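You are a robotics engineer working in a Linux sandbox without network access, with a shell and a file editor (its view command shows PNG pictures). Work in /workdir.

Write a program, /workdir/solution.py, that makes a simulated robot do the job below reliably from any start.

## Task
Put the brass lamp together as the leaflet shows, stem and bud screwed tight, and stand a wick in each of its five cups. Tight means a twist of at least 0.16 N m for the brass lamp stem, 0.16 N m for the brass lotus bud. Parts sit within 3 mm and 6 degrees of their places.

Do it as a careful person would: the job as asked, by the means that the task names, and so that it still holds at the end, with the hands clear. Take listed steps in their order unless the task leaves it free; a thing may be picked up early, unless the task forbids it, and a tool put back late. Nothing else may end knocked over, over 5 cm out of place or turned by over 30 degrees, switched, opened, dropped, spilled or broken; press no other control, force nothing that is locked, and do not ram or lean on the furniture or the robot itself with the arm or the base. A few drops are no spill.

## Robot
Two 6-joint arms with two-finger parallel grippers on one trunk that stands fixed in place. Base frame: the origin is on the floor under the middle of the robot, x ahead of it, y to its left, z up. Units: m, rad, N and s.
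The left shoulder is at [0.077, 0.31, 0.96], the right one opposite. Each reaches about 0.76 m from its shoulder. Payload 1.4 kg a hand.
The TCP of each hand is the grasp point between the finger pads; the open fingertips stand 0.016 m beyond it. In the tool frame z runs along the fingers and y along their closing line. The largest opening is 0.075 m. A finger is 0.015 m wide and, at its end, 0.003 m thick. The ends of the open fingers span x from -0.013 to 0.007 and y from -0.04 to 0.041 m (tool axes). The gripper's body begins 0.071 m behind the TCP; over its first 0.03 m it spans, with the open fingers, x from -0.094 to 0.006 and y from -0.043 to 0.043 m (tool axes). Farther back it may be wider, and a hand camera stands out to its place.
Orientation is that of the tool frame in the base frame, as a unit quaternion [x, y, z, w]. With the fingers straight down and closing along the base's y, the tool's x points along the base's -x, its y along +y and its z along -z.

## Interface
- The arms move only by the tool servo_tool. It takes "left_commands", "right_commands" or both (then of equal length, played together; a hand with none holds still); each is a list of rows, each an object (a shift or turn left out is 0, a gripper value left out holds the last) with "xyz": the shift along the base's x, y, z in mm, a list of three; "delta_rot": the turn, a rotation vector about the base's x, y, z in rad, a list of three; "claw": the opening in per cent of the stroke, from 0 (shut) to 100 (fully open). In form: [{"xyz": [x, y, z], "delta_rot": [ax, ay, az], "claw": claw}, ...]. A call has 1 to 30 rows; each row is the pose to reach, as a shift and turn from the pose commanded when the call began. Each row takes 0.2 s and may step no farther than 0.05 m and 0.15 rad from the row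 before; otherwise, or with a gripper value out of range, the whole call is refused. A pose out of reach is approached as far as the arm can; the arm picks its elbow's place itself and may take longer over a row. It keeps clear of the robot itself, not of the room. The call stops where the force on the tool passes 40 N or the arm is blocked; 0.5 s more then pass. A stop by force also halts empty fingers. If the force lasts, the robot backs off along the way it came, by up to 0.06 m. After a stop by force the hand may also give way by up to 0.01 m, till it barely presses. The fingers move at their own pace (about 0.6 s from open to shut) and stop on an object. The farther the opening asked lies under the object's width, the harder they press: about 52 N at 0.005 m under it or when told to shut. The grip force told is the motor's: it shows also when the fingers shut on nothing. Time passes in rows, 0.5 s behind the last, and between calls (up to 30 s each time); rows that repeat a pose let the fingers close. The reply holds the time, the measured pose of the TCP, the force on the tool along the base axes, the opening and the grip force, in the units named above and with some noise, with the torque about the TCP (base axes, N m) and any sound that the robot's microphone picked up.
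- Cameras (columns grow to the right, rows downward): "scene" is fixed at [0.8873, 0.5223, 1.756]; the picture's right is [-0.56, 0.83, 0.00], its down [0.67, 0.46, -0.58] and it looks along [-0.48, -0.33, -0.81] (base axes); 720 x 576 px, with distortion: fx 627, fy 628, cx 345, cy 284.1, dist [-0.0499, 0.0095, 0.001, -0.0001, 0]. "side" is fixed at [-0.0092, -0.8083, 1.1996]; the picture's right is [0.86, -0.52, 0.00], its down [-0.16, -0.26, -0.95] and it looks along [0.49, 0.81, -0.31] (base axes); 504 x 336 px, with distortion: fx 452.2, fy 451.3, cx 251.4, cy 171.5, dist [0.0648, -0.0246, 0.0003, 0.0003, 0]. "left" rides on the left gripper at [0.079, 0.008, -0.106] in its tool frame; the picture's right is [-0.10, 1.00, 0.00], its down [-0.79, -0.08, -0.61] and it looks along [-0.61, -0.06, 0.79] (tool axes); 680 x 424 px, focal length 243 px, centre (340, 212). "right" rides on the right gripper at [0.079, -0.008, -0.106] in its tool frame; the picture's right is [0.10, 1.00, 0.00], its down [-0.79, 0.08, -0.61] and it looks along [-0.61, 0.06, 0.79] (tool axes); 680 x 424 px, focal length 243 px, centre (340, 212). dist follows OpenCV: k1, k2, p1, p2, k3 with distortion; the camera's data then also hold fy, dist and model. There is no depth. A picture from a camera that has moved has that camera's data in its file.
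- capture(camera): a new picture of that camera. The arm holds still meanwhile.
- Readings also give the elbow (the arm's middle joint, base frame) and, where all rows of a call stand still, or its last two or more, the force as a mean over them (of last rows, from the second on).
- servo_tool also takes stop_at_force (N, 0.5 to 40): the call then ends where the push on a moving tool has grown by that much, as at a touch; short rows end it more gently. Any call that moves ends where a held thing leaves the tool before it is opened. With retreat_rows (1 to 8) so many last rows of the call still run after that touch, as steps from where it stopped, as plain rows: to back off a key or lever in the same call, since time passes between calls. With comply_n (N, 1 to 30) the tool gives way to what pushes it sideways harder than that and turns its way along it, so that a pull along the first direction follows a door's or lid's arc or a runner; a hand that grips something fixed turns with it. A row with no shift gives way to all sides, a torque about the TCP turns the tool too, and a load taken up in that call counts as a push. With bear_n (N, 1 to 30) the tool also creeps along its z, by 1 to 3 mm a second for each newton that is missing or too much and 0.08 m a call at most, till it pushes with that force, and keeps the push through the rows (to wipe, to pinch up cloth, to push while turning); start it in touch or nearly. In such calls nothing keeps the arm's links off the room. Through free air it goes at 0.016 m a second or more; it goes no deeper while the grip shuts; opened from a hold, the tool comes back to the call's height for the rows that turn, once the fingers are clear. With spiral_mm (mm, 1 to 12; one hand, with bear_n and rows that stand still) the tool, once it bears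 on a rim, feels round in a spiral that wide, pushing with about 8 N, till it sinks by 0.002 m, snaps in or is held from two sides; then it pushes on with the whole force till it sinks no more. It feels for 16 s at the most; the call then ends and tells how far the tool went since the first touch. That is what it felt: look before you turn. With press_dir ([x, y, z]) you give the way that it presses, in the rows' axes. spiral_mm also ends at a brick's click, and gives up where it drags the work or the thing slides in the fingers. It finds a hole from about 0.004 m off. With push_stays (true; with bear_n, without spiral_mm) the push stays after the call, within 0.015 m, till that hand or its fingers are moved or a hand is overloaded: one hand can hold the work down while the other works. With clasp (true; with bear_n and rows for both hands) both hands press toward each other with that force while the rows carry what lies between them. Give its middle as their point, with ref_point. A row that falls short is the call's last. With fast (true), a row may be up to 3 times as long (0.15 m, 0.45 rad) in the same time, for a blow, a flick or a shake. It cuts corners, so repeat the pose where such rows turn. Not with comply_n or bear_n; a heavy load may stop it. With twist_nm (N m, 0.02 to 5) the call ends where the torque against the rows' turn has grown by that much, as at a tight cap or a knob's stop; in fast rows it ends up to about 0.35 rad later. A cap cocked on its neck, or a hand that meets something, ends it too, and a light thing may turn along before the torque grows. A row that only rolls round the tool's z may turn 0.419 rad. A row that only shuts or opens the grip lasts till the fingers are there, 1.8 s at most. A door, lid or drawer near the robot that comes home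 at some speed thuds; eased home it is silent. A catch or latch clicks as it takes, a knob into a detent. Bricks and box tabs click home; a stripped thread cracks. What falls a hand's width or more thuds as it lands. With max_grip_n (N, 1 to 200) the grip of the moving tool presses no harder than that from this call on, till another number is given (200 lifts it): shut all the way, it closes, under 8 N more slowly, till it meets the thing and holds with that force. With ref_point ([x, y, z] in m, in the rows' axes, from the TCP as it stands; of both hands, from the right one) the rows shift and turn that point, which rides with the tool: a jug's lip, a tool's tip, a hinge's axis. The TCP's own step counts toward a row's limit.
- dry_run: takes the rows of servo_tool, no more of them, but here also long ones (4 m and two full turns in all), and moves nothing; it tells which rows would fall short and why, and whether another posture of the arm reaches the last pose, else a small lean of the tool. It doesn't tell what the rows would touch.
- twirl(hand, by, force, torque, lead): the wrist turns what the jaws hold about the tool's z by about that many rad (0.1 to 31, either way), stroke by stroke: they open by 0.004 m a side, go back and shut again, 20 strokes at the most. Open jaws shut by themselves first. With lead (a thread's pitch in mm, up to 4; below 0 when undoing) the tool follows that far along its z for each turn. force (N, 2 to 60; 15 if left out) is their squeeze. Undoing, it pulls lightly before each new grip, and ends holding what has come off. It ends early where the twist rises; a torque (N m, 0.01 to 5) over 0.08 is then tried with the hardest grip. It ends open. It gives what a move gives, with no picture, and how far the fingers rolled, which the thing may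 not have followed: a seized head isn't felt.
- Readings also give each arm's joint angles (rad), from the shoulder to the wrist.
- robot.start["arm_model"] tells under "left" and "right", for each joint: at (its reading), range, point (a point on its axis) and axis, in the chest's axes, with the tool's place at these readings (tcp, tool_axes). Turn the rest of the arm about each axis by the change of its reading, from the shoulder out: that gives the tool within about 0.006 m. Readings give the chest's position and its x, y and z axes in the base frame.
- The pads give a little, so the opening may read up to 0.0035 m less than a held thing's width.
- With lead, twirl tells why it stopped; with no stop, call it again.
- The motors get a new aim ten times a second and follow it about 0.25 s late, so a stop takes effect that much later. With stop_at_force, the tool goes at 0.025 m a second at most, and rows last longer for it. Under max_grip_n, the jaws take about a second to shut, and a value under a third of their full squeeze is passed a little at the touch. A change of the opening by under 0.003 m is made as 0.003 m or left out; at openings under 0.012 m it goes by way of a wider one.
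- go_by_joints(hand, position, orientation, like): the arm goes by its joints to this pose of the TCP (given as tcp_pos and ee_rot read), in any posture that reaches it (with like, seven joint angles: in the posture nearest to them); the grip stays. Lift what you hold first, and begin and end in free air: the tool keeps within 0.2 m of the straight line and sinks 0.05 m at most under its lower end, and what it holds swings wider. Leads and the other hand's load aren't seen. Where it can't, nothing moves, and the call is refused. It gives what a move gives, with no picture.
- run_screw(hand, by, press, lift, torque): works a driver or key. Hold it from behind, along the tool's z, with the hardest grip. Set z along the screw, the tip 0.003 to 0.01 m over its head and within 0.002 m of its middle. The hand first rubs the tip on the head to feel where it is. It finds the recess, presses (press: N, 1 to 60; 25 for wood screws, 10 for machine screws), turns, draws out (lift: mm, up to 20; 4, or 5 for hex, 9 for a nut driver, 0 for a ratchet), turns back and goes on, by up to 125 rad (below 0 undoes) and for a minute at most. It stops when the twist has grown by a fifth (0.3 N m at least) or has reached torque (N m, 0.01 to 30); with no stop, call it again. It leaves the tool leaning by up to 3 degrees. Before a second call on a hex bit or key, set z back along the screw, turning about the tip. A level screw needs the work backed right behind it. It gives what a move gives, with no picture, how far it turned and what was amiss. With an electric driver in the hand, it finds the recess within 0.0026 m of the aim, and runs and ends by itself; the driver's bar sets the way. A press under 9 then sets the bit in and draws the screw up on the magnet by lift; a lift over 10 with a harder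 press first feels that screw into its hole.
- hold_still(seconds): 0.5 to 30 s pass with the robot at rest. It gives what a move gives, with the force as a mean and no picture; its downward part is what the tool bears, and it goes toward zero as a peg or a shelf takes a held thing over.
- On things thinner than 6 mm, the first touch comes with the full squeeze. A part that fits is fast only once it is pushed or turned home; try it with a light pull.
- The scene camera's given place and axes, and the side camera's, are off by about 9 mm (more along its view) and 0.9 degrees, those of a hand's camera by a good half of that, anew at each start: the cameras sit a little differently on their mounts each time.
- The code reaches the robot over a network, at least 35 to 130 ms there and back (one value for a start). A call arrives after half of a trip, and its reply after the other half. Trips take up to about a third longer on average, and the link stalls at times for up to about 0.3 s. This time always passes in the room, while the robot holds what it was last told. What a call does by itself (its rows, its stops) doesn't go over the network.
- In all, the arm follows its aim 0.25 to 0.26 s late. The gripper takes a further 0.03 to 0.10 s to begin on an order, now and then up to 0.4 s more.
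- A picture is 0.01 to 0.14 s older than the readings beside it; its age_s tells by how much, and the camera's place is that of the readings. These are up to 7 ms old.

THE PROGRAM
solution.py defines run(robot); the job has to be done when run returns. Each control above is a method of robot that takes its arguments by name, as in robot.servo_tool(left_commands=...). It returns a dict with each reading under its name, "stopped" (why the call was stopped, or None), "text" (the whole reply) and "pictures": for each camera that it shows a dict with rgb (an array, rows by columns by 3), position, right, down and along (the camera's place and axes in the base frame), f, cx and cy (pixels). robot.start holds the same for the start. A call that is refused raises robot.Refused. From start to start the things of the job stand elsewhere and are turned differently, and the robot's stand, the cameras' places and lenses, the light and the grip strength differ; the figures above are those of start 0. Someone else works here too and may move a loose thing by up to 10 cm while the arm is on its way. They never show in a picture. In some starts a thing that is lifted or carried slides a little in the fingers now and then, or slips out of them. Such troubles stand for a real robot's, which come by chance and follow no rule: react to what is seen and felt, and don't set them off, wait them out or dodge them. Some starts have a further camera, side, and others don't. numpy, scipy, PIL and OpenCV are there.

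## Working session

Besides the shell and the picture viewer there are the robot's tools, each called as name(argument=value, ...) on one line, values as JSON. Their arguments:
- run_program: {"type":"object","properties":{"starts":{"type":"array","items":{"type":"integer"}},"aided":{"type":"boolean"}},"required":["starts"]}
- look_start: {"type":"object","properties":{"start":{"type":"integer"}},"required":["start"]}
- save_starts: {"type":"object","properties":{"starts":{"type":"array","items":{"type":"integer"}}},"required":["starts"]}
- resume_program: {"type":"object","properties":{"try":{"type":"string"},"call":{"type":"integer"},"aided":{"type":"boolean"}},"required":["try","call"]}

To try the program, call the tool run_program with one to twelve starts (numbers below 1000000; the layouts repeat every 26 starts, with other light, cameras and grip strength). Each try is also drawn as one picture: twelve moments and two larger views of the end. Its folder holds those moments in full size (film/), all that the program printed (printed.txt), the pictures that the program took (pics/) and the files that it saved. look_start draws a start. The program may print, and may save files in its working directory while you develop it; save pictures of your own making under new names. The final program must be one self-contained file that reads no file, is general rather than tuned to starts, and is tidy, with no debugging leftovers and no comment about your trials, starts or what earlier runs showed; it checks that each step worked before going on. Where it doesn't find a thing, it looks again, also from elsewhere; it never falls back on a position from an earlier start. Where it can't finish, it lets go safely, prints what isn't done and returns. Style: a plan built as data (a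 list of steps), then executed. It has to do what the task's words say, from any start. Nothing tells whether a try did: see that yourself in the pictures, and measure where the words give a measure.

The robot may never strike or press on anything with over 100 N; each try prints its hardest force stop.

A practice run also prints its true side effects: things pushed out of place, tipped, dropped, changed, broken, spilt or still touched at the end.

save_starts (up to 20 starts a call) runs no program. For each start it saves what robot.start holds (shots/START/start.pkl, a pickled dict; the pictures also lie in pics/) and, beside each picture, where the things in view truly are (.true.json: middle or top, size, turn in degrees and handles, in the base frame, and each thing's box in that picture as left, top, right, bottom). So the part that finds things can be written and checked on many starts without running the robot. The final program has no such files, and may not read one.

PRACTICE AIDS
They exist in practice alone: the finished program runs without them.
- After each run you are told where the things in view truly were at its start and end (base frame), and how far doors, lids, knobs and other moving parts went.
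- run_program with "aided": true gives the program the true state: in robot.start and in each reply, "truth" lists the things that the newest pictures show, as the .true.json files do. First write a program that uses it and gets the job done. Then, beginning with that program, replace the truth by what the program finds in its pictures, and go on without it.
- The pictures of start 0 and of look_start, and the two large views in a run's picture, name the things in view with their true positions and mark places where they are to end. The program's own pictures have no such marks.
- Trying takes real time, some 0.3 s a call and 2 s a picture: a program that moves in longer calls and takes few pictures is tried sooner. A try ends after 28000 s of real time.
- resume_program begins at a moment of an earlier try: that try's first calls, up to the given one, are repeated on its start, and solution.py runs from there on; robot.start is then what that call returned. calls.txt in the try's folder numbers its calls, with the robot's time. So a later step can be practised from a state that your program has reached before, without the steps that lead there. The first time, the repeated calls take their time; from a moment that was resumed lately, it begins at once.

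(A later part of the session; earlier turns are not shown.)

run_program(starts=[0,1,2,3,4,6,7,9,12,14,17,25])

```text
start 0: the program crashed; ended at 27 s after 19 calls; force stops 0; side effects: none; picture: runs/006_start0/film.png
truly, at the start (base frame, m): brass lamp foot middle [0.552, 0.174, 0.784], turned -66.0 degrees; brass drip dish middle [0.595, -0.01, 0.771], turned -90.0 degrees; five-cup lamp ring middle [0.555, -0.13, 0.772], turned -90.0 degrees; cotton wick middle [0.501, 0.054, 0.779], turned 169.0 degrees; cotton wick middle [0.456, 0.032, 0.779], turned 176.0 degrees; cotton wick middle [0.428, -0.196, 0.766], turned -43.0 degrees; cotton wick middle [0.455, -0.261, 0.766], turned -61.0 degrees; cotton wick middle [0.551, -0.237, 0.779], turned -89.0 degrees; brass lamp stem middle [0.625, -0.21, 0.827], turned -90.0 degrees; brass lotus bud middle [0.47, -0.123, 0.777], turned -165.0 degrees; lamp leaflet middle [0.549, 0.515, 0.883], turned -85.0 degrees; sponge middle [0.5, -0.59, 0.766]
truly, at the end (base frame, m): brass lamp foot middle [0.552, 0.174, 0.784], turned -66.0 degrees; brass drip dish middle [0.595, -0.01, 0.771], turned -90.0 degrees; five-cup lamp ring middle [0.555, -0.13, 0.772], turned -90.0 degrees; cotton wick middle [0.501, 0.054, 0.779], turned 169.0 degrees; cotton wick middle [0.456, 0.032, 0.779], turned 176.0 degrees; cotton wick middle [0.428, -0.196, 0.766], turned -43.0 degrees; cotton wick middle [0.455, -0.261, 0.766], turned -61.0 degrees; cotton wick middle [0.551, -0.237, 0.779], turned -89.0 degrees; brass lamp stem middle [0.625, -0.21, 0.827], turned -90.0 degrees; brass lotus bud middle [0.47, -0.123, 0.777], turned -165.0 degrees; sponge middle [0.5, -0.59, 0.766]; lamp leaflet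 middle [0.549, 0.515, 0.883], turned -85.0 degrees
Traceback (most recent call last):
  File "solution.py", line 322, in run
    try: fn(r)
         ~~^^^
  File "solution.py", line 342, in main
    T=tool_pose(*s);a.follow(straight(a.pose,T,.04,.12));a.look()
                    ~~~~~~~~^^^^^^^^^^^^^^^^^^^^^^^^^^^^
  File "solution.py", line 249, in follow
    return self.send(aims + aims[-1:], opening, **options)
           ~~~~~~~~~^^^^^^^^^^^^^^^^^^^^^^^^^^^^^^^^^^^^^^
  File "solution.py", line 223, in send
    reply = self.robot.servo_tool(**{self.name + "_commands": rows}, **options)
  File "solution.py", line 312, in f
    o=getattr(s.r,n)(**k)
Refused: row 1 steps farther than a row can; nothing moved

start 1: the program crashed; ended at 26 s after 19 calls; force stops 0; side effects: none; picture: runs/006_start1/film.png
truly, at the start (base frame, m): brass lamp foot middle [0.459, 0.229, 0.784], turned -135.0 degrees; brass drip dish middle [0.445, 0.04, 0.771], turned -90.0 degrees; five-cup lamp ring middle [0.406, -0.08, 0.772], turned -90.0 degrees; cotton wick middle [0.338, 0.105, 0.779], turned 17.0 degrees; cotton wick middle [0.291, 0.124, 0.766], turned 138.0 degrees; cotton wick middle [0.401, -0.219, 0.756], turned 12.0 degrees; cotton wick middle [0.362, -0.001, 0.779], turned 75.0 degrees; cotton wick middle [0.276, -0.171, 0.766], turned 171.0 degrees; brass lamp stem middle [0.475, -0.16, 0.827], turned -90.0 degrees; brass lotus bud middle [0.496, -0.1, 0.777], turned -88.0 degrees; sponge middle [0.35, -0.54, 0.766]; lamp parts board middle [0.405, -0.045, 0.762], turned -90.0 degrees; yellow sari doll middle [0.642, 0.101, 0.841], turned 90.0 degrees; speed dial middle [0.625, -0.493, 0.813], turned to 60.0 degrees (shut 0.0, open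 120.0); lights switch middle [0.625, -0.426, 0.802], turned to 24.0 degrees (shut 0.0, open 24.0); carousel switch middle [0.624, -0.379, 0.802], turned to -0.0 degrees (shut 0.0, open 24.0)
truly, at the end (base frame, m): brass lamp foot middle [0.459, 0.229, 0.784], turned -135.0 degrees; brass drip dish middle [0.445, 0.04, 0.771], turned -90.0 degrees; five-cup lamp ring middle [0.406, -0.08, 0.772], turned -90.0 degrees; cotton wick middle [0.338, 0.105, 0.779], turned 17.0 degrees; cotton wick middle [0.291, 0.124, 0.766], turned 138.0 degrees; cotton wick middle [0.401, -0.219, 0.756], turned 12.0 degrees; cotton wick middle [0.362, -0.001, 0.779], turned 75.0 degrees; cotton wick middle [0.276, -0.171, 0.766], turned 171.0 degrees; brass lamp stem middle [0.475, -0.16, 0.827], turned -90.0 degrees; brass lotus bud middle [0.496, -0.1, 0.777], turned -88.0 degrees; sponge middle [0.35, -0.54, 0.766]; lamp leaflet middle [0.384, 0.595, 0.883], turned -85.0 degrees; speed dial middle [0.625, -0.493, 0.813], turned to 60.0 degrees (shut 0.0, open 120.0); lights switch middle [0.625, -0.426, 0.802], turned to 24.0 degrees (shut 0.0, open 24.0); carousel switch middle [0.624, -0.379, 0.802], turned to -0.0 degrees (shut 0.0, open 24.0); umbrella switch middle [0.624, -0.332, 0.802], turned to -0.0 degrees (shut 0.0, open 24.0)
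truly, parts that move: speed dial turns from 0 (shut) to 120 (open) degrees: 60 at the start, 60 to 60 on the way, 60 at the end; lights switch turns from 0 (shut) to 24 (open) degrees: 24 at the start, 24 to 24 on the way, 24 at the end; carousel switch turns from 0 (shut) to 24 (open) degrees: -0 at the start, -0 to -0 on the way, -0 at the end; blue-frocked doll rider turns from -70 (shut) to 70 (open) degrees: -0 at the start, -0 to -0 on the way, -0 at the end; rose-frocked doll rider turns from -70 (shut) to 70 (open) degrees: -0 at the start, -0 to -0 on the way, -0 at the end; canopy tassel turns from -60 (shut) to 60 (open) degrees: 0 at the start, 0 to 0 on the way, 0 at the end; swing switch turns from 0 (shut) to 24 (open) degrees: -0 at the start, -0 to -0 on the way, -0 at the end; umbrella switch turns from 0 (shut) to 24 (open) degrees: -0 at the start, -0 to -0 on the way, -0 at the end
Traceback (most recent call last):
  File "solution.py", line 322, in run
    try: fn(r)
         ~~^^^
  File "solution.py", line 342, in main
    T=tool_pose(*s);a.follow(straight(a.pose,T,.04,.12));a.look()
                    ~~~~~~~~^^^^^^^^^^^^^^^^^^^^^^^^^^^^
  File "solution.py", line 249, in follow
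    return self.send(aims + aims[-1:], opening, **options)
           ~~~~~~~~~^^^^^^^^^^^^^^^^^^^^^^^^^^^^^^^^^^^^^^
  File "solution.py", line 223, in send
    reply = self.robot.servo_tool(**{self.name + "_commands": rows}, **options)
  File "solution.py", line 312, in f
    o=getattr(s.r,n)(**k)
Refused: row 1 steps farther than a row can; nothing moved

start 2: the program crashed; ended at 15 s after 12 calls; force stops 0; side effects: none; picture: runs/006_start2/film.png
truly, at the start (base frame, m): brass lamp foot middle [0.429, 0.253, 0.784], turned -159.0 degrees; brass drip dish middle [0.474, 0.059, 0.771], turned 9.0 degrees; five-cup lamp ring middle [0.406, -0.08, 0.772], turned -90.0 degrees; cotton wick middle [0.335, 0.121, 0.766], turned -48.0 degrees; cotton wick middle [0.438, -0.161, 0.779], turned -15.0 degrees; cotton wick middle [0.376, 0.066, 0.779], turned 57.0 degrees; cotton wick middle [0.383, -0.227, 0.756], turned 156.0 degrees; cotton wick middle [0.35, -0.209, 0.766], turned -38.0 degrees; brass lamp stem middle [0.475, -0.16, 0.827], turned -90.0 degrees; brass lotus bud middle [0.542, -0.12, 0.769], turned -10.0 degrees; sponge middle [0.35, -0.54, 0.766]; lamp parts board middle [0.405, -0.045, 0.762], turned -90.0 degrees; yellow sari doll middle [0.642, 0.101, 0.841], turned 90.0 degrees; speed dial middle [0.625, -0.493, 0.813], turned to 60.0 degrees (shut 0.0, open 120.0); lights switch middle [0.625, -0.426, 0.802], turned to 24.0 degrees (shut 0.0, open 24.0); carousel switch middle [0.624, -0.379, 0.802], turned to -0.0 degrees (shut 0.0, open 24.0)
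truly, at the end (base frame, m): brass lamp foot middle [0.429, 0.253, 0.784], turned -159.0 degrees; brass drip dish middle [0.474, 0.059, 0.771], turned 9.0 degrees; five-cup lamp ring middle [0.406, -0.08, 0.772], turned -90.0 degrees; cotton wick middle [0.335, 0.121, 0.766], turned -48.0 degrees; cotton wick middle [0.438, -0.161, 0.779], turned -15.0 degrees; cotton wick middle [0.376, 0.066, 0.779], turned 57.0 degrees; cotton wick middle [0.383, -0.227, 0.756], turned 156.0 degrees; cotton wick middle [0.35, -0.209, 0.766], turned -38.0 degrees; brass lamp stem middle [0.475, -0.16, 0.827], turned -90.0 degrees; brass lotus bud middle [0.542, -0.12, 0.769], turned -10.0 degrees; lamp parts board middle [0.405, -0.045, 0.762], turned -90.0 degrees; yellow sari doll middle [0.642, 0.101, 0.841], turned 90.0 degrees; sponge middle [0.35, -0.54, 0.766]; small potted plant middle [0.623, -0.114, 0.825], turned -90.0 degrees; rose-frocked doll rider middle [0.806, 0.078, 0.868], turned to -0.0 degrees (shut -70.0, open 70.0); blue-frocked doll rider middle [0.806, 0.159, 0.868], turned to -0.0 degrees (shut -70.0, open 70.0)
truly, parts that move: speed dial turns from 0 (shut) to 120 (open) degrees: 60 at the start, 60 to 60 on the way, 60 at the end; lights switch turns from 0 (shut) to 24 (open) degrees: 24 at the start, 24 to 24 on the way, 24 at the end; carousel switch turns from 0 (shut) to 24 (open) degrees: -0 at the start, -0 to -0 on the way, -0 at the end; blue-frocked doll rider turns from -70 (shut) to 70 (open) degrees: -0 at the start, -0 to -0 on the way, -0 at the end; rose-frocked doll rider turns from -70 (shut) to 70 (open) degrees: -0 at the start, -0 to -0 on the way, -0 at the end; canopy tassel turns from -60 (shut) to 60 (open) degrees: 0 at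 the start, 0 to 0 on the way, 0 at the end
Traceback (most recent call last):
  File "solution.py", line 322, in run
    try: fn(r)
         ~~^^^
  File "solution.py", line 342, in main
    T=tool_pose(*s);a.follow(straight(a.pose,T,.04,.12));a.look()
                    ~~~~~~~~^^^^^^^^^^^^^^^^^^^^^^^^^^^^
  File "solution.py", line 249, in follow
    return self.send(aims + aims[-1:], opening, **options)
           ~~~~~~~~~^^^^^^^^^^^^^^^^^^^^^^^^^^^^^^^^^^^^^^
  File "solution.py", line 223, in send
    reply = self.robot.servo_tool(**{self.name + "_commands": rows}, **options)
  File "solution.py", line 312, in f
    o=getattr(s.r,n)(**k)
Refused: row 1 steps farther than a row can; nothing moved

start 3: the program crashed; ended at 26 s after 19 calls; force stops 0; side effects: none; picture: runs/006_start3/film.png
truly, at the start (base frame, m): brass lamp foot middle [0.436, 0.069, 0.784], turned -51.0 degrees; brass drip dish middle [0.491, -0.112, 0.771], turned -91.0 degrees; five-cup lamp ring middle [0.45, -0.232, 0.772], turned -91.0 degrees; cotton wick middle [0.403, -0.102, 0.779], turned -156.0 degrees; cotton wick middle [0.572, -0.228, 0.766], turned -173.0 degrees; cotton wick middle [0.39, -0.15, 0.779], turned 149.0 degrees; cotton wick middle [0.311, -0.112, 0.757], turned 90.0 degrees; cotton wick middle [0.365, -0.244, 0.779], turned -140.0 degrees; brass lamp stem middle [0.518, -0.313, 0.827], turned -91.0 degrees; brass lotus bud middle [0.576, -0.293, 0.765], turned -53.0 degrees; lamp parts board middle [0.45, -0.197, 0.762], turned -91.0 degrees; small potted plant middle [0.673, -0.264, 0.825], turned -90.0 degrees; swing switch middle [0.674, -0.435, 0.802], turned to -0.0 degrees (shut 0.0, open 24.0); lamp leaflet middle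 [0.429, 0.401, 0.883], turned -92.0 degrees; umbrella switch middle [0.674, -0.482, 0.802], turned to -0.0 degrees (shut 0.0, open 24.0)
truly, at the end (base frame, m): brass lamp foot middle [0.436, 0.069, 0.784], turned -51.0 degrees; brass drip dish middle [0.491, -0.112, 0.771], turned -91.0 degrees; five-cup lamp ring middle [0.45, -0.232, 0.772], turned -91.0 degrees; cotton wick middle [0.403, -0.102, 0.779], turned -156.0 degrees; cotton wick middle [0.572, -0.228, 0.766], turned -173.0 degrees; cotton wick middle [0.39, -0.15, 0.779], turned 149.0 degrees; cotton wick middle [0.311, -0.112, 0.757], turned 90.0 degrees; cotton wick middle [0.365, -0.244, 0.779], turned -140.0 degrees; brass lamp stem middle [0.518, -0.313, 0.827], turned -91.0 degrees; brass lotus bud middle [0.576, -0.293, 0.765], turned -53.0 degrees; lamp leaflet middle [0.429, 0.401, 0.883], turned -92.0 degrees; sponge middle [0.4, -0.69, 0.766]; lamp parts board middle [0.45, -0.197, 0.762], turned -91.0 degrees; umbrella switch middle [0.674, -0.482, 0.802], turned to -0.0 degrees (shut 0.0, open 24.0); swing switch middle [0.674, -0.435, 0.802], turned to -0.0 degrees (shut 0.0, open 24.0); carousel switch middle [0.674, -0.529, 0.802], turned to -0.0 degrees (shut 0.0, open 24.0)
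truly, parts that move: swing switch turns from 0 (shut) to 24 (open) degrees: -0 at the start, -0 to -0 on the way, -0 at the end; umbrella switch turns from 0 (shut) to 24 (open) degrees: -0 at the start, -0 to -0 on the way, -0 at the end; blue-frocked doll rider turns from -70 (shut) to 70 (open) degrees: -0 at the start, -0 to -0 on the way, -0 at the end; carousel switch turns from 0 (shut) to 24 (open) degrees: -0 at the start, -0 to -0 on the way, -0 at the end
Traceback (most recent call last):
  File "solution.py", line 322, in run
    try: fn(r)
         ~~^^^
  File "solution.py", line 342, in main
    T=tool_pose(*s);a.follow(straight(a.pose,T,.04,.12));a.look()
                    ~~~~~~~~^^^^^^^^^^^^^^^^^^^^^^^^^^^^
  File "solution.py", line 249, in follow
    return self.send(aims + aims[-1:], opening, **options)
           ~~~~~~~~~^^^^^^^^^^^^^^^^^^^^^^^^^^^^^^^^^^^^^^
  File "solution.py", line 223, in send
    reply = self.robot.servo_tool(**{self.name + "_commands": rows}, **options)
  File "solution.py", line 312, in f
    o=getattr(s.r,n)(**k)
Refused: row 1 steps farther than a row can; nothing moved

start 4: the program ran to its end; ended at 56 s after 37 calls; force stops 0; side effects: none; picture: runs/006_start4/film.png
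truly, at the start (base frame, m): brass lamp foot middle [0.422, 0.216, 0.784], turned 169.0 degrees; brass drip dish middle [0.49, 0.0, 0.771], turned -93.0 degrees; five-cup lamp ring middle [0.444, -0.118, 0.772], turned -93.0 degrees; cotton wick middle [0.309, 0.003, 0.757], turned 85.0 degrees; cotton wick middle [0.433, -0.262, 0.757], turned 177.0 degrees; cotton wick middle [0.399, 0.025, 0.779], turned -59.0 degrees; cotton wick middle [0.34, -0.241, 0.766], turned 40.0 degrees; cotton wick middle [0.34, -0.132, 0.779], turned -79.0 degrees; brass lamp stem middle [0.509, -0.202, 0.827], turned -93.0 degrees; brass lotus bud middle [0.568, -0.18, 0.763], turned 10.0 degrees; sponge middle [0.4, -0.59, 0.766]; lamp parts board middle [0.446, -0.083, 0.762], turned -93.0 degrees
truly, at the end (base frame, m): brass lamp foot middle [0.422, 0.216, 0.784], turned 169.0 degrees; brass drip dish middle [0.49, 0.0, 0.771], turned -93.0 degrees; five-cup lamp ring middle [0.444, -0.118, 0.772], turned -93.0 degrees; cotton wick middle [0.309, 0.003, 0.757], turned 85.0 degrees; cotton wick middle [0.433, -0.262, 0.757], turned 177.0 degrees; cotton wick middle [0.399, 0.025, 0.779], turned -59.0 degrees; cotton wick middle [0.34, -0.241, 0.766], turned 40.0 degrees; cotton wick middle [0.34, -0.132, 0.779], turned -79.0 degrees; brass lamp stem middle [0.509, -0.202, 0.827], turned -93.0 degrees; brass lotus bud middle [0.568, -0.18, 0.763], turned 10.0 degrees; lamp leaflet middle [0.452, 0.557, 0.883], turned -89.0 degrees; sponge middle [0.4, -0.59, 0.766]; lamp parts board middle [0.446, -0.083, 0.762], turned -93.0 degrees
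truly, parts that move: rose-frocked doll rider turns from -70 (shut) to 70 (open) degrees: -0 at the start, -0 to -0 on the way, -0 at the end; blue-frocked doll rider turns from -70 (shut) to 70 (open) degrees: -0 at the start, -0 to -0 on the way, -0 at the end; lights switch turns from 0 (shut) to 24 (open) degrees: 24 at the start, 24 to 24 on the way, 24 at the end; carousel switch turns from 0 (shut) to 24 (open) degrees: -0 at the start, -0 to -0 on the way, -0 at the end; speed dial turns from 0 (shut) to 120 (open) degrees: 60 at the start, 60 to 60 on the way, 60 at the end; umbrella switch turns from 0 (shut) to 24 (open) degrees: -0 at the start, -0 to -0 on the way, -0 at the end; swing switch turns from 0 (shut) to 24 (open) degrees: -0 at the start, -0 to -0 on the way, -0 at the end

start 6: the program ran to its end; ended at 53 s after 37 calls; force stops 0; side effects: none; picture: runs/006_start6/film.png
truly, at the start (base frame, m): brass lamp foot middle [0.532, 0.199, 0.784], turned 24.0 degrees; brass drip dish middle [0.545, -0.027, 0.771], turned -93.0 degrees; five-cup lamp ring middle [0.5, -0.144, 0.772], turned -93.0 degrees; cotton wick middle [0.632, -0.13, 0.761], turned 132.0 degrees; cotton wick middle [0.399, -0.228, 0.779], turned -6.0 degrees; cotton wick middle [0.461, -0.004, 0.779], turned 93.0 degrees; cotton wick middle [0.44, -0.034, 0.779], turned -29.0 degrees; cotton wick middle [0.631, -0.17, 0.76], turned 82.0 degrees; brass lamp stem middle [0.565, -0.228, 0.827], turned -93.0 degrees; brass lotus bud middle [0.517, -0.24, 0.777], turned -85.0 degrees; sponge middle [0.45, -0.59, 0.766]; lamp parts board middle [0.501, -0.109, 0.762], turned -93.0 degrees
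truly, at the end (base frame, m): brass lamp foot middle [0.532, 0.199, 0.784], turned 24.0 degrees; brass drip dish middle [0.545, -0.027, 0.771], turned -93.0 degrees; five-cup lamp ring middle [0.5, -0.144, 0.772], turned -93.0 degrees; cotton wick middle [0.632, -0.13, 0.761], turned 132.0 degrees; cotton wick middle [0.399, -0.228, 0.779], turned -6.0 degrees; cotton wick middle [0.461, -0.004, 0.779], turned 93.0 degrees; cotton wick middle [0.44, -0.034, 0.779], turned -29.0 degrees; cotton wick middle [0.631, -0.17, 0.76], turned 82.0 degrees; brass lamp stem middle [0.565, -0.228, 0.827], turned -93.0 degrees; brass lotus bud middle [0.517, -0.24, 0.777], turned -85.0 degrees; lamp leaflet middle [0.491, 0.548, 0.883], turned -92.0 degrees; sponge middle [0.45, -0.59, 0.766]
truly, parts that move: lights switch turns from 0 (shut) to 24 (open) degrees: 24 at the start, 24 to 24 on the way, 24 at the end; carousel switch turns from 0 (shut) to 24 (open) degrees: -0 at the start, -0 to -0 on the way, -0 at the end; speed dial turns from 0 (shut) to 120 (open) degrees: 60 at the start, 60 to 60 on the way, 60 at the end; umbrella switch turns from 0 (shut) to 24 (open) degrees: -0 at the start, -0 to -0 on the way, -0 at the end; swing switch turns from 0 (shut) to 24 (open) degrees: -0 at the start, -0 to -0 on the way, -0 at the end

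start 7: the program crashed; ended at 27 s after 19 calls; force stops 0; side effects: none; picture: runs/006_start7/film.png
truly, at the start (base frame, m): brass lamp foot middle [0.473, 0.232, 0.784], turned -113.0 degrees; brass drip dish middle [0.48, 0.058, 0.771], turned 2.0 degrees; five-cup lamp ring middle [0.456, -0.08, 0.772], turned -90.0 degrees; cotton wick middle [0.586, 0.055, 0.764], turned -105.0 degrees; cotton wick middle [0.369, 0.124, 0.766], turned 102.0 degrees; cotton wick middle [0.378, -0.213, 0.766], turned 145.0 degrees; cotton wick middle [0.586, -0.195, 0.765], turned 99.0 degrees; cotton wick middle [0.565, -0.1, 0.779], turned -56.0 degrees; brass lamp stem middle [0.525, -0.16, 0.827], turned -90.0 degrees; brass lotus bud middle [0.473, -0.197, 0.777], turned -109.0 degrees; sponge middle [0.4, -0.54, 0.766]; lamp parts board middle [0.455, -0.045, 0.762], turned -90.0 degrees; speed dial middle [0.675, -0.493, 0.813], turned to 60.0 degrees (shut 0.0, open 120.0); lights switch middle [0.675, -0.426, 0.802], turned to 24.0 degrees (shut 0.0, open 24.0); carousel switch middle [0.674, -0.379, 0.802], turned to -0.0 degrees (shut 0.0, open 24.0)
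truly, at the end (base frame, m): brass lamp foot middle [0.473, 0.232, 0.784], turned -113.0 degrees; brass drip dish middle [0.48, 0.058, 0.771], turned 2.0 degrees; five-cup lamp ring middle [0.456, -0.08, 0.772], turned -90.0 degrees; cotton wick middle [0.586, 0.055, 0.764], turned -105.0 degrees; cotton wick middle [0.369, 0.124, 0.766], turned 102.0 degrees; cotton wick middle [0.378, -0.213, 0.766], turned 145.0 degrees; cotton wick middle [0.586, -0.195, 0.765], turned 99.0 degrees; cotton wick middle [0.565, -0.1, 0.779], turned -56.0 degrees; brass lamp stem middle [0.525, -0.16, 0.827], turned -90.0 degrees; brass lotus bud middle [0.473, -0.197, 0.777], turned -109.0 degrees; sponge middle [0.4, -0.54, 0.766]; lamp leaflet middle [0.426, 0.621, 0.883], turned -89.0 degrees; speed dial middle [0.675, -0.493, 0.813], turned to 60.0 degrees (shut 0.0, open 120.0); lights switch middle [0.675, -0.426, 0.802], turned to 24.0 degrees (shut 0.0, open 24.0); carousel switch middle [0.674, -0.379, 0.802], turned to -0.0 degrees (shut 0.0, open 24.0); umbrella switch middle [0.674, -0.332, 0.802], turned to -0.0 degrees (shut 0.0, open 24.0)
truly, parts that move: speed dial turns from 0 (shut) to 120 (open) degrees: 60 at the start, 60 to 60 on the way, 60 at the end; lights switch turns from 0 (shut) to 24 (open) degrees: 24 at the start, 24 to 24 on the way, 24 at the end; carousel switch turns from 0 (shut) to 24 (open) degrees: -0 at the start, -0 to -0 on the way, -0 at the end; rose-frocked doll rider turns from -70 (shut) to 70 (open) degrees: -0 at the start, -0 to -0 on the way, -0 at the end; blue-frocked doll rider turns from -70 (shut) to 70 (open) degrees: -0 at the start, -0 to -0 on the way, -0 at the end; swing switch turns from 0 (shut) to 24 (open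) degrees: -0 at the start, -0 to -0 on the way, -0 at the end; umbrella switch turns from 0 (shut) to 24 (open) degrees: -0 at the start, -0 to -0 on the way, -0 at the end
Traceback (most recent call last):
  File "solution.py", line 322, in run
    try: fn(r)
         ~~^^^
  File "solution.py", line 342, in main
    T=tool_pose(*s);a.follow(straight(a.pose,T,.04,.12));a.look()
                    ~~~~~~~~^^^^^^^^^^^^^^^^^^^^^^^^^^^^
  File "solution.py", line 249, in follow
    return self.send(aims + aims[-1:], opening, **options)
           ~~~~~~~~~^^^^^^^^^^^^^^^^^^^^^^^^^^^^^^^^^^^^^^
  File "solution.py", line 223, in send
    reply = self.robot.servo_tool(**{self.name + "_commands": rows}, **options)
  File "solution.py", line 312, in f
    o=getattr(s.r,n)(**k)
Refused: row 1 steps farther than a row can; nothing moved

start 9: the program crashed; ended at 33 s after 25 calls; force stops 0; side effects: none; picture: runs/006_start9/film.png
truly, at the start (base frame, m): brass lamp foot middle [0.5, 0.096, 0.784], turned 41.0 degrees; brass drip dish middle [0.604, -0.075, 0.771], turned 176.0 degrees; five-cup lamp ring middle [0.505, -0.23, 0.772], turned -90.0 degrees; cotton wick middle [0.361, -0.21, 0.756], turned 76.0 degrees; cotton wick middle [0.379, -0.342, 0.766], turned 88.0 degrees; cotton wick middle [0.625, -0.336, 0.768], turned 74.0 degrees; cotton wick middle [0.507, -0.141, 0.779], turned 110.0 degrees; cotton wick middle [0.461, -0.107, 0.779], turned -143.0 degrees; brass lamp stem middle [0.575, -0.31, 0.827], turned -90.0 degrees; brass lotus bud middle [0.479, -0.027, 0.763], turned 102.0 degrees; sponge middle [0.45, -0.69, 0.766]; lamp parts board middle [0.505, -0.195, 0.762], turned -90.0 degrees
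truly, at the end (base frame, m): brass lamp foot middle [0.5, 0.096, 0.784], turned 41.0 degrees; brass drip dish middle [0.604, -0.075, 0.771], turned 176.0 degrees; five-cup lamp ring middle [0.505, -0.23, 0.772], turned -90.0 degrees; cotton wick middle [0.361, -0.21, 0.756], turned 76.0 degrees; cotton wick middle [0.379, -0.342, 0.766], turned 88.0 degrees; cotton wick middle [0.625, -0.336, 0.768], turned 74.0 degrees; cotton wick middle [0.507, -0.141, 0.779], turned 110.0 degrees; cotton wick middle [0.461, -0.107, 0.779], turned -143.0 degrees; brass lamp stem middle [0.575, -0.31, 0.827], turned -90.0 degrees; brass lotus bud middle [0.479, -0.027, 0.763], turned 102.0 degrees; lamp parts board middle [0.505, -0.195, 0.762], turned -90.0 degrees; lamp leaflet middle [0.479, 0.429, 0.883], turned -90.0 degrees; small potted plant middle [0.723, -0.264, 0.825], turned -90.0 degrees; swing switch middle [0.724, -0.435, 0.802], turned to -0.0 degrees (shut 0.0, open 24.0); umbrella switch middle [0.724, -0.482, 0.802], turned to -0.0 degrees (shut 0.0, open 24.0); carousel switch middle [0.724, -0.529, 0.802], turned to -0.0 degrees (shut 0.0, open 24.0)
truly, parts that move: umbrella switch turns from 0 (shut) to 24 (open) degrees: -0 at the start, -0 to -0 on the way, -0 at the end; swing switch turns from 0 (shut) to 24 (open) degrees: -0 at the start, -0 to -0 on the way, -0 at the end; carousel switch turns from 0 (shut) to 24 (open) degrees: -0 at the start, -0 to -0 on the way, -0 at the end
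Traceback (most recent call last):
  File "solution.py", line 322, in run
    try: fn(r)
         ~~^^^
  File "solution.py", line 342, in main
    T=tool_pose(*s);a.follow(straight(a.pose,T,.04,.12));a.look()
                    ~~~~~~~~^^^^^^^^^^^^^^^^^^^^^^^^^^^^
  File "solution.py", line 249, in follow
    return self.send(aims + aims[-1:], opening, **options)
           ~~~~~~~~~^^^^^^^^^^^^^^^^^^^^^^^^^^^^^^^^^^^^^^
  File "solution.py", line 223, in send
    reply = self.robot.servo_tool(**{self.name + "_commands": rows}, **options)
  File "solution.py", line 312, in f
    o=getattr(s.r,n)(**k)
Refused: row 1 steps farther than a row can; nothing moved

start 12: the program ran to its end; ended at 53 s after 37 calls; force stops 0; side effects: none; picture: runs/006_start12/film.png
truly, at the start (base frame, m): brass lamp foot middle [0.533, 0.133, 0.784], turned 172.0 degrees; brass drip dish middle [0.582, -0.044, 0.771], turned 90.0 degrees; five-cup lamp ring middle [0.48, -0.273, 0.772], turned 80.0 degrees; cotton wick middle [0.361, -0.122, 0.756], turned 74.0 degrees; cotton wick middle [0.475, -0.097, 0.779], turned 89.0 degrees; cotton wick middle [0.615, -0.265, 0.779], turned -164.0 degrees; cotton wick middle [0.377, -0.013, 0.766], turned 11.0 degrees; cotton wick middle [0.61, -0.212, 0.779], turned -3.0 degrees; brass lamp stem middle [0.575, -0.26, 0.827], turned -90.0 degrees; brass lotus bud middle [0.386, -0.253, 0.777], turned 75.0 degrees; lamp leaflet middle [0.497, 0.454, 0.883], turned -94.0 degrees; sponge middle [0.45, -0.64, 0.766]
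truly, at the end (base frame, m): brass lamp foot middle [0.533, 0.133, 0.784], turned 172.0 degrees; brass drip dish middle [0.582, -0.044, 0.771], turned 90.0 degrees; five-cup lamp ring middle [0.48, -0.273, 0.772], turned 80.0 degrees; cotton wick middle [0.361, -0.122, 0.756], turned 74.0 degrees; cotton wick middle [0.475, -0.097, 0.779], turned 89.0 degrees; cotton wick middle [0.615, -0.265, 0.779], turned -164.0 degrees; cotton wick middle [0.377, -0.013, 0.766], turned 11.0 degrees; cotton wick middle [0.61, -0.212, 0.779], turned -3.0 degrees; brass lamp stem middle [0.575, -0.26, 0.827], turned -90.0 degrees; brass lotus bud middle [0.386, -0.253, 0.777], turned 75.0 degrees; lamp leaflet middle [0.497, 0.454, 0.883], turned -94.0 degrees; lamp parts board middle [0.505, -0.145, 0.762], turned -90.0 degrees; sponge middle [0.45, -0.64, 0.766]
truly, parts that move: carousel switch turns from 0 (shut) to 24 (open) degrees: -0 at the start, -0 to -0 on the way, -0 at the end; umbrella switch turns from 0 (shut) to 24 (open) degrees: -0 at the start, -0 to -0 on the way, -0 at the end; lights switch turns from 0 (shut) to 24 (open) degrees: 24 at the start, 24 to 24 on the way, 24 at the end; swing switch turns from 0 (shut) to 24 (open) degrees: -0 at the start, -0 to -0 on the way, -0 at the end

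start 14: the program crashed; ended at 26 s after 19 calls; force stops 0; side effects: none; picture: runs/006_start14/film.png
truly, at the start (base frame, m): brass lamp foot middle [0.534, 0.289, 0.784], turned 163.0 degrees; brass drip dish middle [0.548, 0.085, 0.771], turned -88.0 degrees; five-cup lamp ring middle [0.513, -0.037, 0.772], turned -88.0 degrees; cotton wick middle [0.449, 0.085, 0.779], turned 56.0 degrees; cotton wick middle [0.451, 0.14, 0.779], turned 62.0 degrees; cotton wick middle [0.648, -0.015, 0.762], turned 97.0 degrees; cotton wick middle [0.558, 0.173, 0.766], turned -70.0 degrees; cotton wick middle [0.416, 0.068, 0.779], turned -8.0 degrees; brass lamp stem middle [0.586, -0.114, 0.827], turned -88.0 degrees; brass lotus bud middle [0.43, -0.141, 0.777], turned 45.0 degrees; sponge middle [0.45, -0.49, 0.766]; lamp parts board middle [0.511, -0.002, 0.762], turned -88.0 degrees
truly, at the end (base frame, m): brass lamp foot middle [0.534, 0.289, 0.784], turned 163.0 degrees; brass drip dish middle [0.548, 0.085, 0.771], turned -88.0 degrees; five-cup lamp ring middle [0.513, -0.037, 0.772], turned -88.0 degrees; cotton wick middle [0.449, 0.085, 0.779], turned 56.0 degrees; cotton wick middle [0.451, 0.14, 0.779], turned 62.0 degrees; cotton wick middle [0.648, -0.015, 0.762], turned 97.0 degrees; cotton wick middle [0.558, 0.173, 0.766], turned -70.0 degrees; cotton wick middle [0.416, 0.068, 0.779], turned -8.0 degrees; brass lamp stem middle [0.586, -0.114, 0.827], turned -88.0 degrees; brass lotus bud middle [0.43, -0.141, 0.777], turned 45.0 degrees; sponge middle [0.45, -0.49, 0.766]; lamp leaflet middle [0.498, 0.63, 0.883], turned -85.0 degrees; speed dial middle [0.725, -0.443, 0.813], turned to 60.0 degrees (shut 0.0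, open 120.0); lights switch middle [0.725, -0.376, 0.802], turned to 24.0 degrees (shut 0.0, open 24.0)
truly, parts that move: swing switch turns from 0 (shut) to 24 (open) degrees: -0 at the start, -0 to -0 on the way, -0 at the end; speed dial turns from 0 (shut) to 120 (open) degrees: 60 at the start, 60 to 60 on the way, 60 at the end; lights switch turns from 0 (shut) to 24 (open) degrees: 24 at the start, 24 to 24 on the way, 24 at the end
Traceback (most recent call last):
  File "solution.py", line 322, in run
    try: fn(r)
         ~~^^^
  File "solution.py", line 342, in main
    T=tool_pose(*s);a.follow(straight(a.pose,T,.04,.12));a.look()
                    ~~~~~~~~^^^^^^^^^^^^^^^^^^^^^^^^^^^^
  File "solution.py", line 249, in follow
    return self.send(aims + aims[-1:], opening, **options)
           ~~~~~~~~~^^^^^^^^^^^^^^^^^^^^^^^^^^^^^^^^^^^^^^
  File "solution.py", line 223, in send
    reply = self.robot.servo_tool(**{self.name + "_commands": rows}, **options)
  File "solution.py", line 312, in f
    o=getattr(s.r,n)(**k)
Refused: row 1 steps farther than a row can; nothing moved

start 17: the program crashed; ended at 27 s after 19 calls; force stops 0; side effects: none; picture: runs/006_start17/film.png
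truly, at the start (base frame, m): brass lamp foot middle [0.518, 0.326, 0.784], turned 170.0 degrees; brass drip dish middle [0.472, 0.105, 0.771], turned 175.0 degrees; five-cup lamp ring middle [0.451, -0.042, 0.772], turned -94.0 degrees; cotton wick middle [0.392, -0.189, 0.756], turned 21.0 degrees; cotton wick middle [0.312, -0.119, 0.756], turned -97.0 degrees; cotton wick middle [0.475, -0.133, 0.779], turned 35.0 degrees; cotton wick middle [0.583, -0.108, 0.763], turned -101.0 degrees; cotton wick middle [0.373, -0.027, 0.779], turned 133.0 degrees; brass lamp stem middle [0.515, -0.126, 0.827], turned -94.0 degrees; brass lotus bud middle [0.408, 0.165, 0.763], turned 62.0 degrees; sponge middle [0.4, -0.49, 0.766]; lamp parts board middle [0.453, -0.007, 0.762], turned -94.0 degrees; speed dial middle [0.675, -0.443, 0.813], turned to 60.0 degrees (shut 0.0, open 120.0); lights switch middle [0.675, -0.376, 0.802], turned to 24.0 degrees (shut 0.0, open 24.0)
truly, at the end (base frame, m): brass lamp foot middle [0.518, 0.326, 0.784], turned 170.0 degrees; brass drip dish middle [0.472, 0.105, 0.771], turned 175.0 degrees; five-cup lamp ring middle [0.451, -0.042, 0.772], turned -94.0 degrees; cotton wick middle [0.392, -0.189, 0.756], turned 21.0 degrees; cotton wick middle [0.312, -0.119, 0.756], turned -97.0 degrees; cotton wick middle [0.475, -0.133, 0.779], turned 35.0 degrees; cotton wick middle [0.583, -0.108, 0.763], turned -101.0 degrees; cotton wick middle [0.373, -0.027, 0.779], turned 133.0 degrees; brass lamp stem middle [0.515, -0.126, 0.827], turned -94.0 degrees; brass lotus bud middle [0.408, 0.165, 0.763], turned 62.0 degrees; sponge middle [0.4, -0.49, 0.766]; speed dial middle [0.675, -0.443, 0.813], turned to 60.0 degrees (shut 0.0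, open 120.0); lights switch middle [0.675, -0.376, 0.802], turned to 24.0 degrees (shut 0.0, open 24.0); lamp leaflet middle [0.452, 0.654, 0.883], turned -94.0 degrees; carousel switch middle [0.674, -0.329, 0.802], turned to -0.0 degrees (shut 0.0, open 24.0); umbrella switch middle [0.674, -0.282, 0.802], turned to -0.0 degrees (shut 0.0, open 24.0)
truly, parts that move: speed dial turns from 0 (shut) to 120 (open) degrees: 60 at the start, 60 to 60 on the way, 60 at the end; lights switch turns from 0 (shut) to 24 (open) degrees: 24 at the start, 24 to 24 on the way, 24 at the end; swing switch turns from 0 (shut) to 24 (open) degrees: -0 at the start, -0 to -0 on the way, -0 at the end; rose-frocked doll rider turns from -70 (shut) to 70 (open) degrees: -0 at the start, -0 to -0 on the way, -0 at the end; umbrella switch turns from 0 (shut) to 24 (open) degrees: -0 at the start, -0 to -0 on the way, -0 at the end; carousel switch turns from 0 (shut) to 24 (open) degrees: -0 at the start, -0 to -0 on the way, -0 at the end
Traceback (most recent call last):
  File "solution.py", line 322, in run
    try: fn(r)
         ~~^^^
  File "solution.py", line 342, in main
    T=tool_pose(*s);a.follow(straight(a.pose,T,.04,.12));a.look()
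                    ~~~~~~~~^^^^^^^^^^^^^^^^^^^^^^^^^^^^
  File "solution.py", line 249, in follow
    return self.send(aims + aims[-1:], opening, **options)
           ~~~~~~~~~^^^^^^^^^^^^^^^^^^^^^^^^^^^^^^^^^^^^^^
  File "solution.py", line 223, in send
    reply = self.robot.servo_tool(**{self.name + "_commands": rows}, **options)
  File "solution.py", line 312, in f
    o=getattr(s.r,n)(**k)
Refused: row 1 steps farther than a row can; nothing moved

start 25: the program crashed; ended at 27 s after 19 calls; force stops 0; side effects: none; picture: runs/006_start25/film.png
truly, at the start (base frame, m): brass lamp foot middle [0.477, 0.276, 0.784], turned -100.0 degrees; brass drip dish middle [0.43, 0.042, 0.771], turned -85.0 degrees; five-cup lamp ring middle [0.401, -0.081, 0.772], turned -85.0 degrees; cotton wick middle [0.492, -0.053, 0.779], turned -123.0 degrees; cotton wick middle [0.257, 0.0, 0.756], turned -102.0 degrees; cotton wick middle [0.332, 0.093, 0.779], turned -40.0 degrees; cotton wick middle [0.297, -0.188, 0.779], turned 73.0 degrees; cotton wick middle [0.337, -0.233, 0.756], turned -174.0 degrees; brass lamp stem middle [0.477, -0.155, 0.827], turned -85.0 degrees; brass lotus bud middle [0.303, -0.137, 0.777], turned 136.0 degrees; lamp parts board middle [0.397, -0.046, 0.762], turned -85.0 degrees; small potted plant middle [0.623, -0.114, 0.825], turned -90.0 degrees; yellow sari doll middle [0.642, 0.101, 0.841], turned 90.0 degrees; clay dancer figurine middle [0.591, 0.437, 0.823], turned 2.0 degrees; swing switch middle [0.624, -0.285, 0.802], turned to -0.0 degrees (shut 0.0, open 24.0); umbrella switch middle [0.624, -0.332, 0.802], turned to -0.0 degrees (shut 0.0, open 24.0)
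truly, at the end (base frame, m): brass lamp foot middle [0.477, 0.276, 0.784], turned -100.0 degrees; brass drip dish middle [0.43, 0.042, 0.771], turned -85.0 degrees; five-cup lamp ring middle [0.401, -0.081, 0.772], turned -85.0 degrees; cotton wick middle [0.492, -0.053, 0.779], turned -123.0 degrees; cotton wick middle [0.257, 0.0, 0.756], turned -102.0 degrees; cotton wick middle [0.332, 0.093, 0.779], turned -40.0 degrees; cotton wick middle [0.297, -0.188, 0.779], turned 73.0 degrees; cotton wick middle [0.337, -0.233, 0.756], turned -174.0 degrees; brass lamp stem middle [0.477, -0.155, 0.827], turned -85.0 degrees; brass lotus bud middle [0.303, -0.137, 0.777], turned 136.0 degrees; sponge middle [0.35, -0.54, 0.766]; speed dial middle [0.625, -0.493, 0.813], turned to 60.0 degrees (shut 0.0, open 120.0); lamp leaflet middle [0.394, 0.618, 0.883], turned -95.0 degrees; lights switch middle [0.625, -0.426, 0.802], turned to 24.0 degrees (shut 0.0, open 24.0); carousel switch middle [0.624, -0.379, 0.802], turned to -0.0 degrees (shut 0.0, open 24.0); umbrella switch middle [0.624, -0.332, 0.802], turned to -0.0 degrees (shut 0.0, open 24.0)
truly, parts that move: swing switch turns from 0 (shut) to 24 (open) degrees: -0 at the start, -0 to -0 on the way, -0 at the end; umbrella switch turns from 0 (shut) to 24 (open) degrees: -0 at the start, -0 to -0 on the way, -0 at the end; blue-frocked doll rider turns from -70 (shut) to 70 (open) degrees: -0 at the start, -0 to -0 on the way, -0 at the end; rose-frocked doll rider turns from -70 (shut) to 70 (open) degrees: -0 at the start, -0 to -0 on the way, -0 at the end; canopy tassel turns from -60 (shut) to 60 (open) degrees: 0 at the start, 0 to 0 on the way, 0 at the end; speed dial turns from 0 (shut) to 120 (open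) degrees: 60 at the start, 60 to 60 on the way, 60 at the end; lights switch turns from 0 (shut) to 24 (open) degrees: 24 at the start, 24 to 24 on the way, 24 at the end; carousel switch turns from 0 (shut) to 24 (open) degrees: -0 at the start, -0 to -0 on the way, -0 at the end
Traceback (most recent call last):
  File "solution.py", line 322, in run
    try: fn(r)
         ~~^^^
  File "solution.py", line 342, in main
    T=tool_pose(*s);a.follow(straight(a.pose,T,.04,.12));a.look()
                    ~~~~~~~~^^^^^^^^^^^^^^^^^^^^^^^^^^^^
  File "solution.py", line 249, in follow
    return self.send(aims + aims[-1:], opening, **options)
           ~~~~~~~~~^^^^^^^^^^^^^^^^^^^^^^^^^^^^^^^^^^^^^^
  File "solution.py", line 223, in send
    reply = self.robot.servo_tool(**{self.name + "_commands": rows}, **options)
  File "solution.py", line 312, in f
    o=getattr(s.r,n)(**k)
Refused: row 1 steps farther than a row can; nothing moved
```

```bash
cd /workdir; ls runs; cat runs/006_start3/out.txt | head -20
```

```text
003_start4
004_start15
004_start4
005_start4
006_start0
006_start1
006_start12
006_start14
006_start17
006_start2
006_start25
006_start3
006_start4
006_start6
006_start7
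006_start9
[3] left [-0.4765 -0.0915 -1.1097  0.4293  3.5199 -2.62  ]
[5] left [ 1.492   2.5307 -1.8687  2.5246 -3.0742 -1.8061]
[7] left [ 4.6152  0.0723 -0.893  -1.145  -1.9178 -0.1305]
[9] left [ 1.4213 -0.5773 -0.2175 -1.5369 -2.6421 -2.4227]
[11] left [ 0.1455 -1.8018  1.4459 -4.1963 -3.0329 -1.506 ]
[13] left [ 1.5358  0.1825  0.5691 -1.8621 -1.586  -2.5339]
[15] left [ 0.8231 -1.4914  0.9549 -3.6283 -3.0951  0.5851]
[18] right [ 2.5088 -0.5064 -0.674  -0.4723 -2.6385 -0.531 ]
[18] Traceback (most recent call last):
  File "solution.py", line 322, in run
    try: fn(r)
         ~~^^^
  File "solution.py", line 342, in main
    T=tool_pose(*s);a.follow(straight(a.pose,T,.04,.12));a.look()
                    ~~~~~~~~^^^^^^^^^^^^^^^^^^^^^^^^^^^^
  File "solution.py", line 249, in follow
    return self.send(aims + aims[-1:], opening, **options)
           ~~~~~~~~~^^^^^^^^^^^^^^^^^^^^^^^^^^^^^^^^^^^^^^
  File "solution.py", line 223, in send
    reply = self.robot.servo_tool(**{self.name + "_commands": rows}, **options)
```

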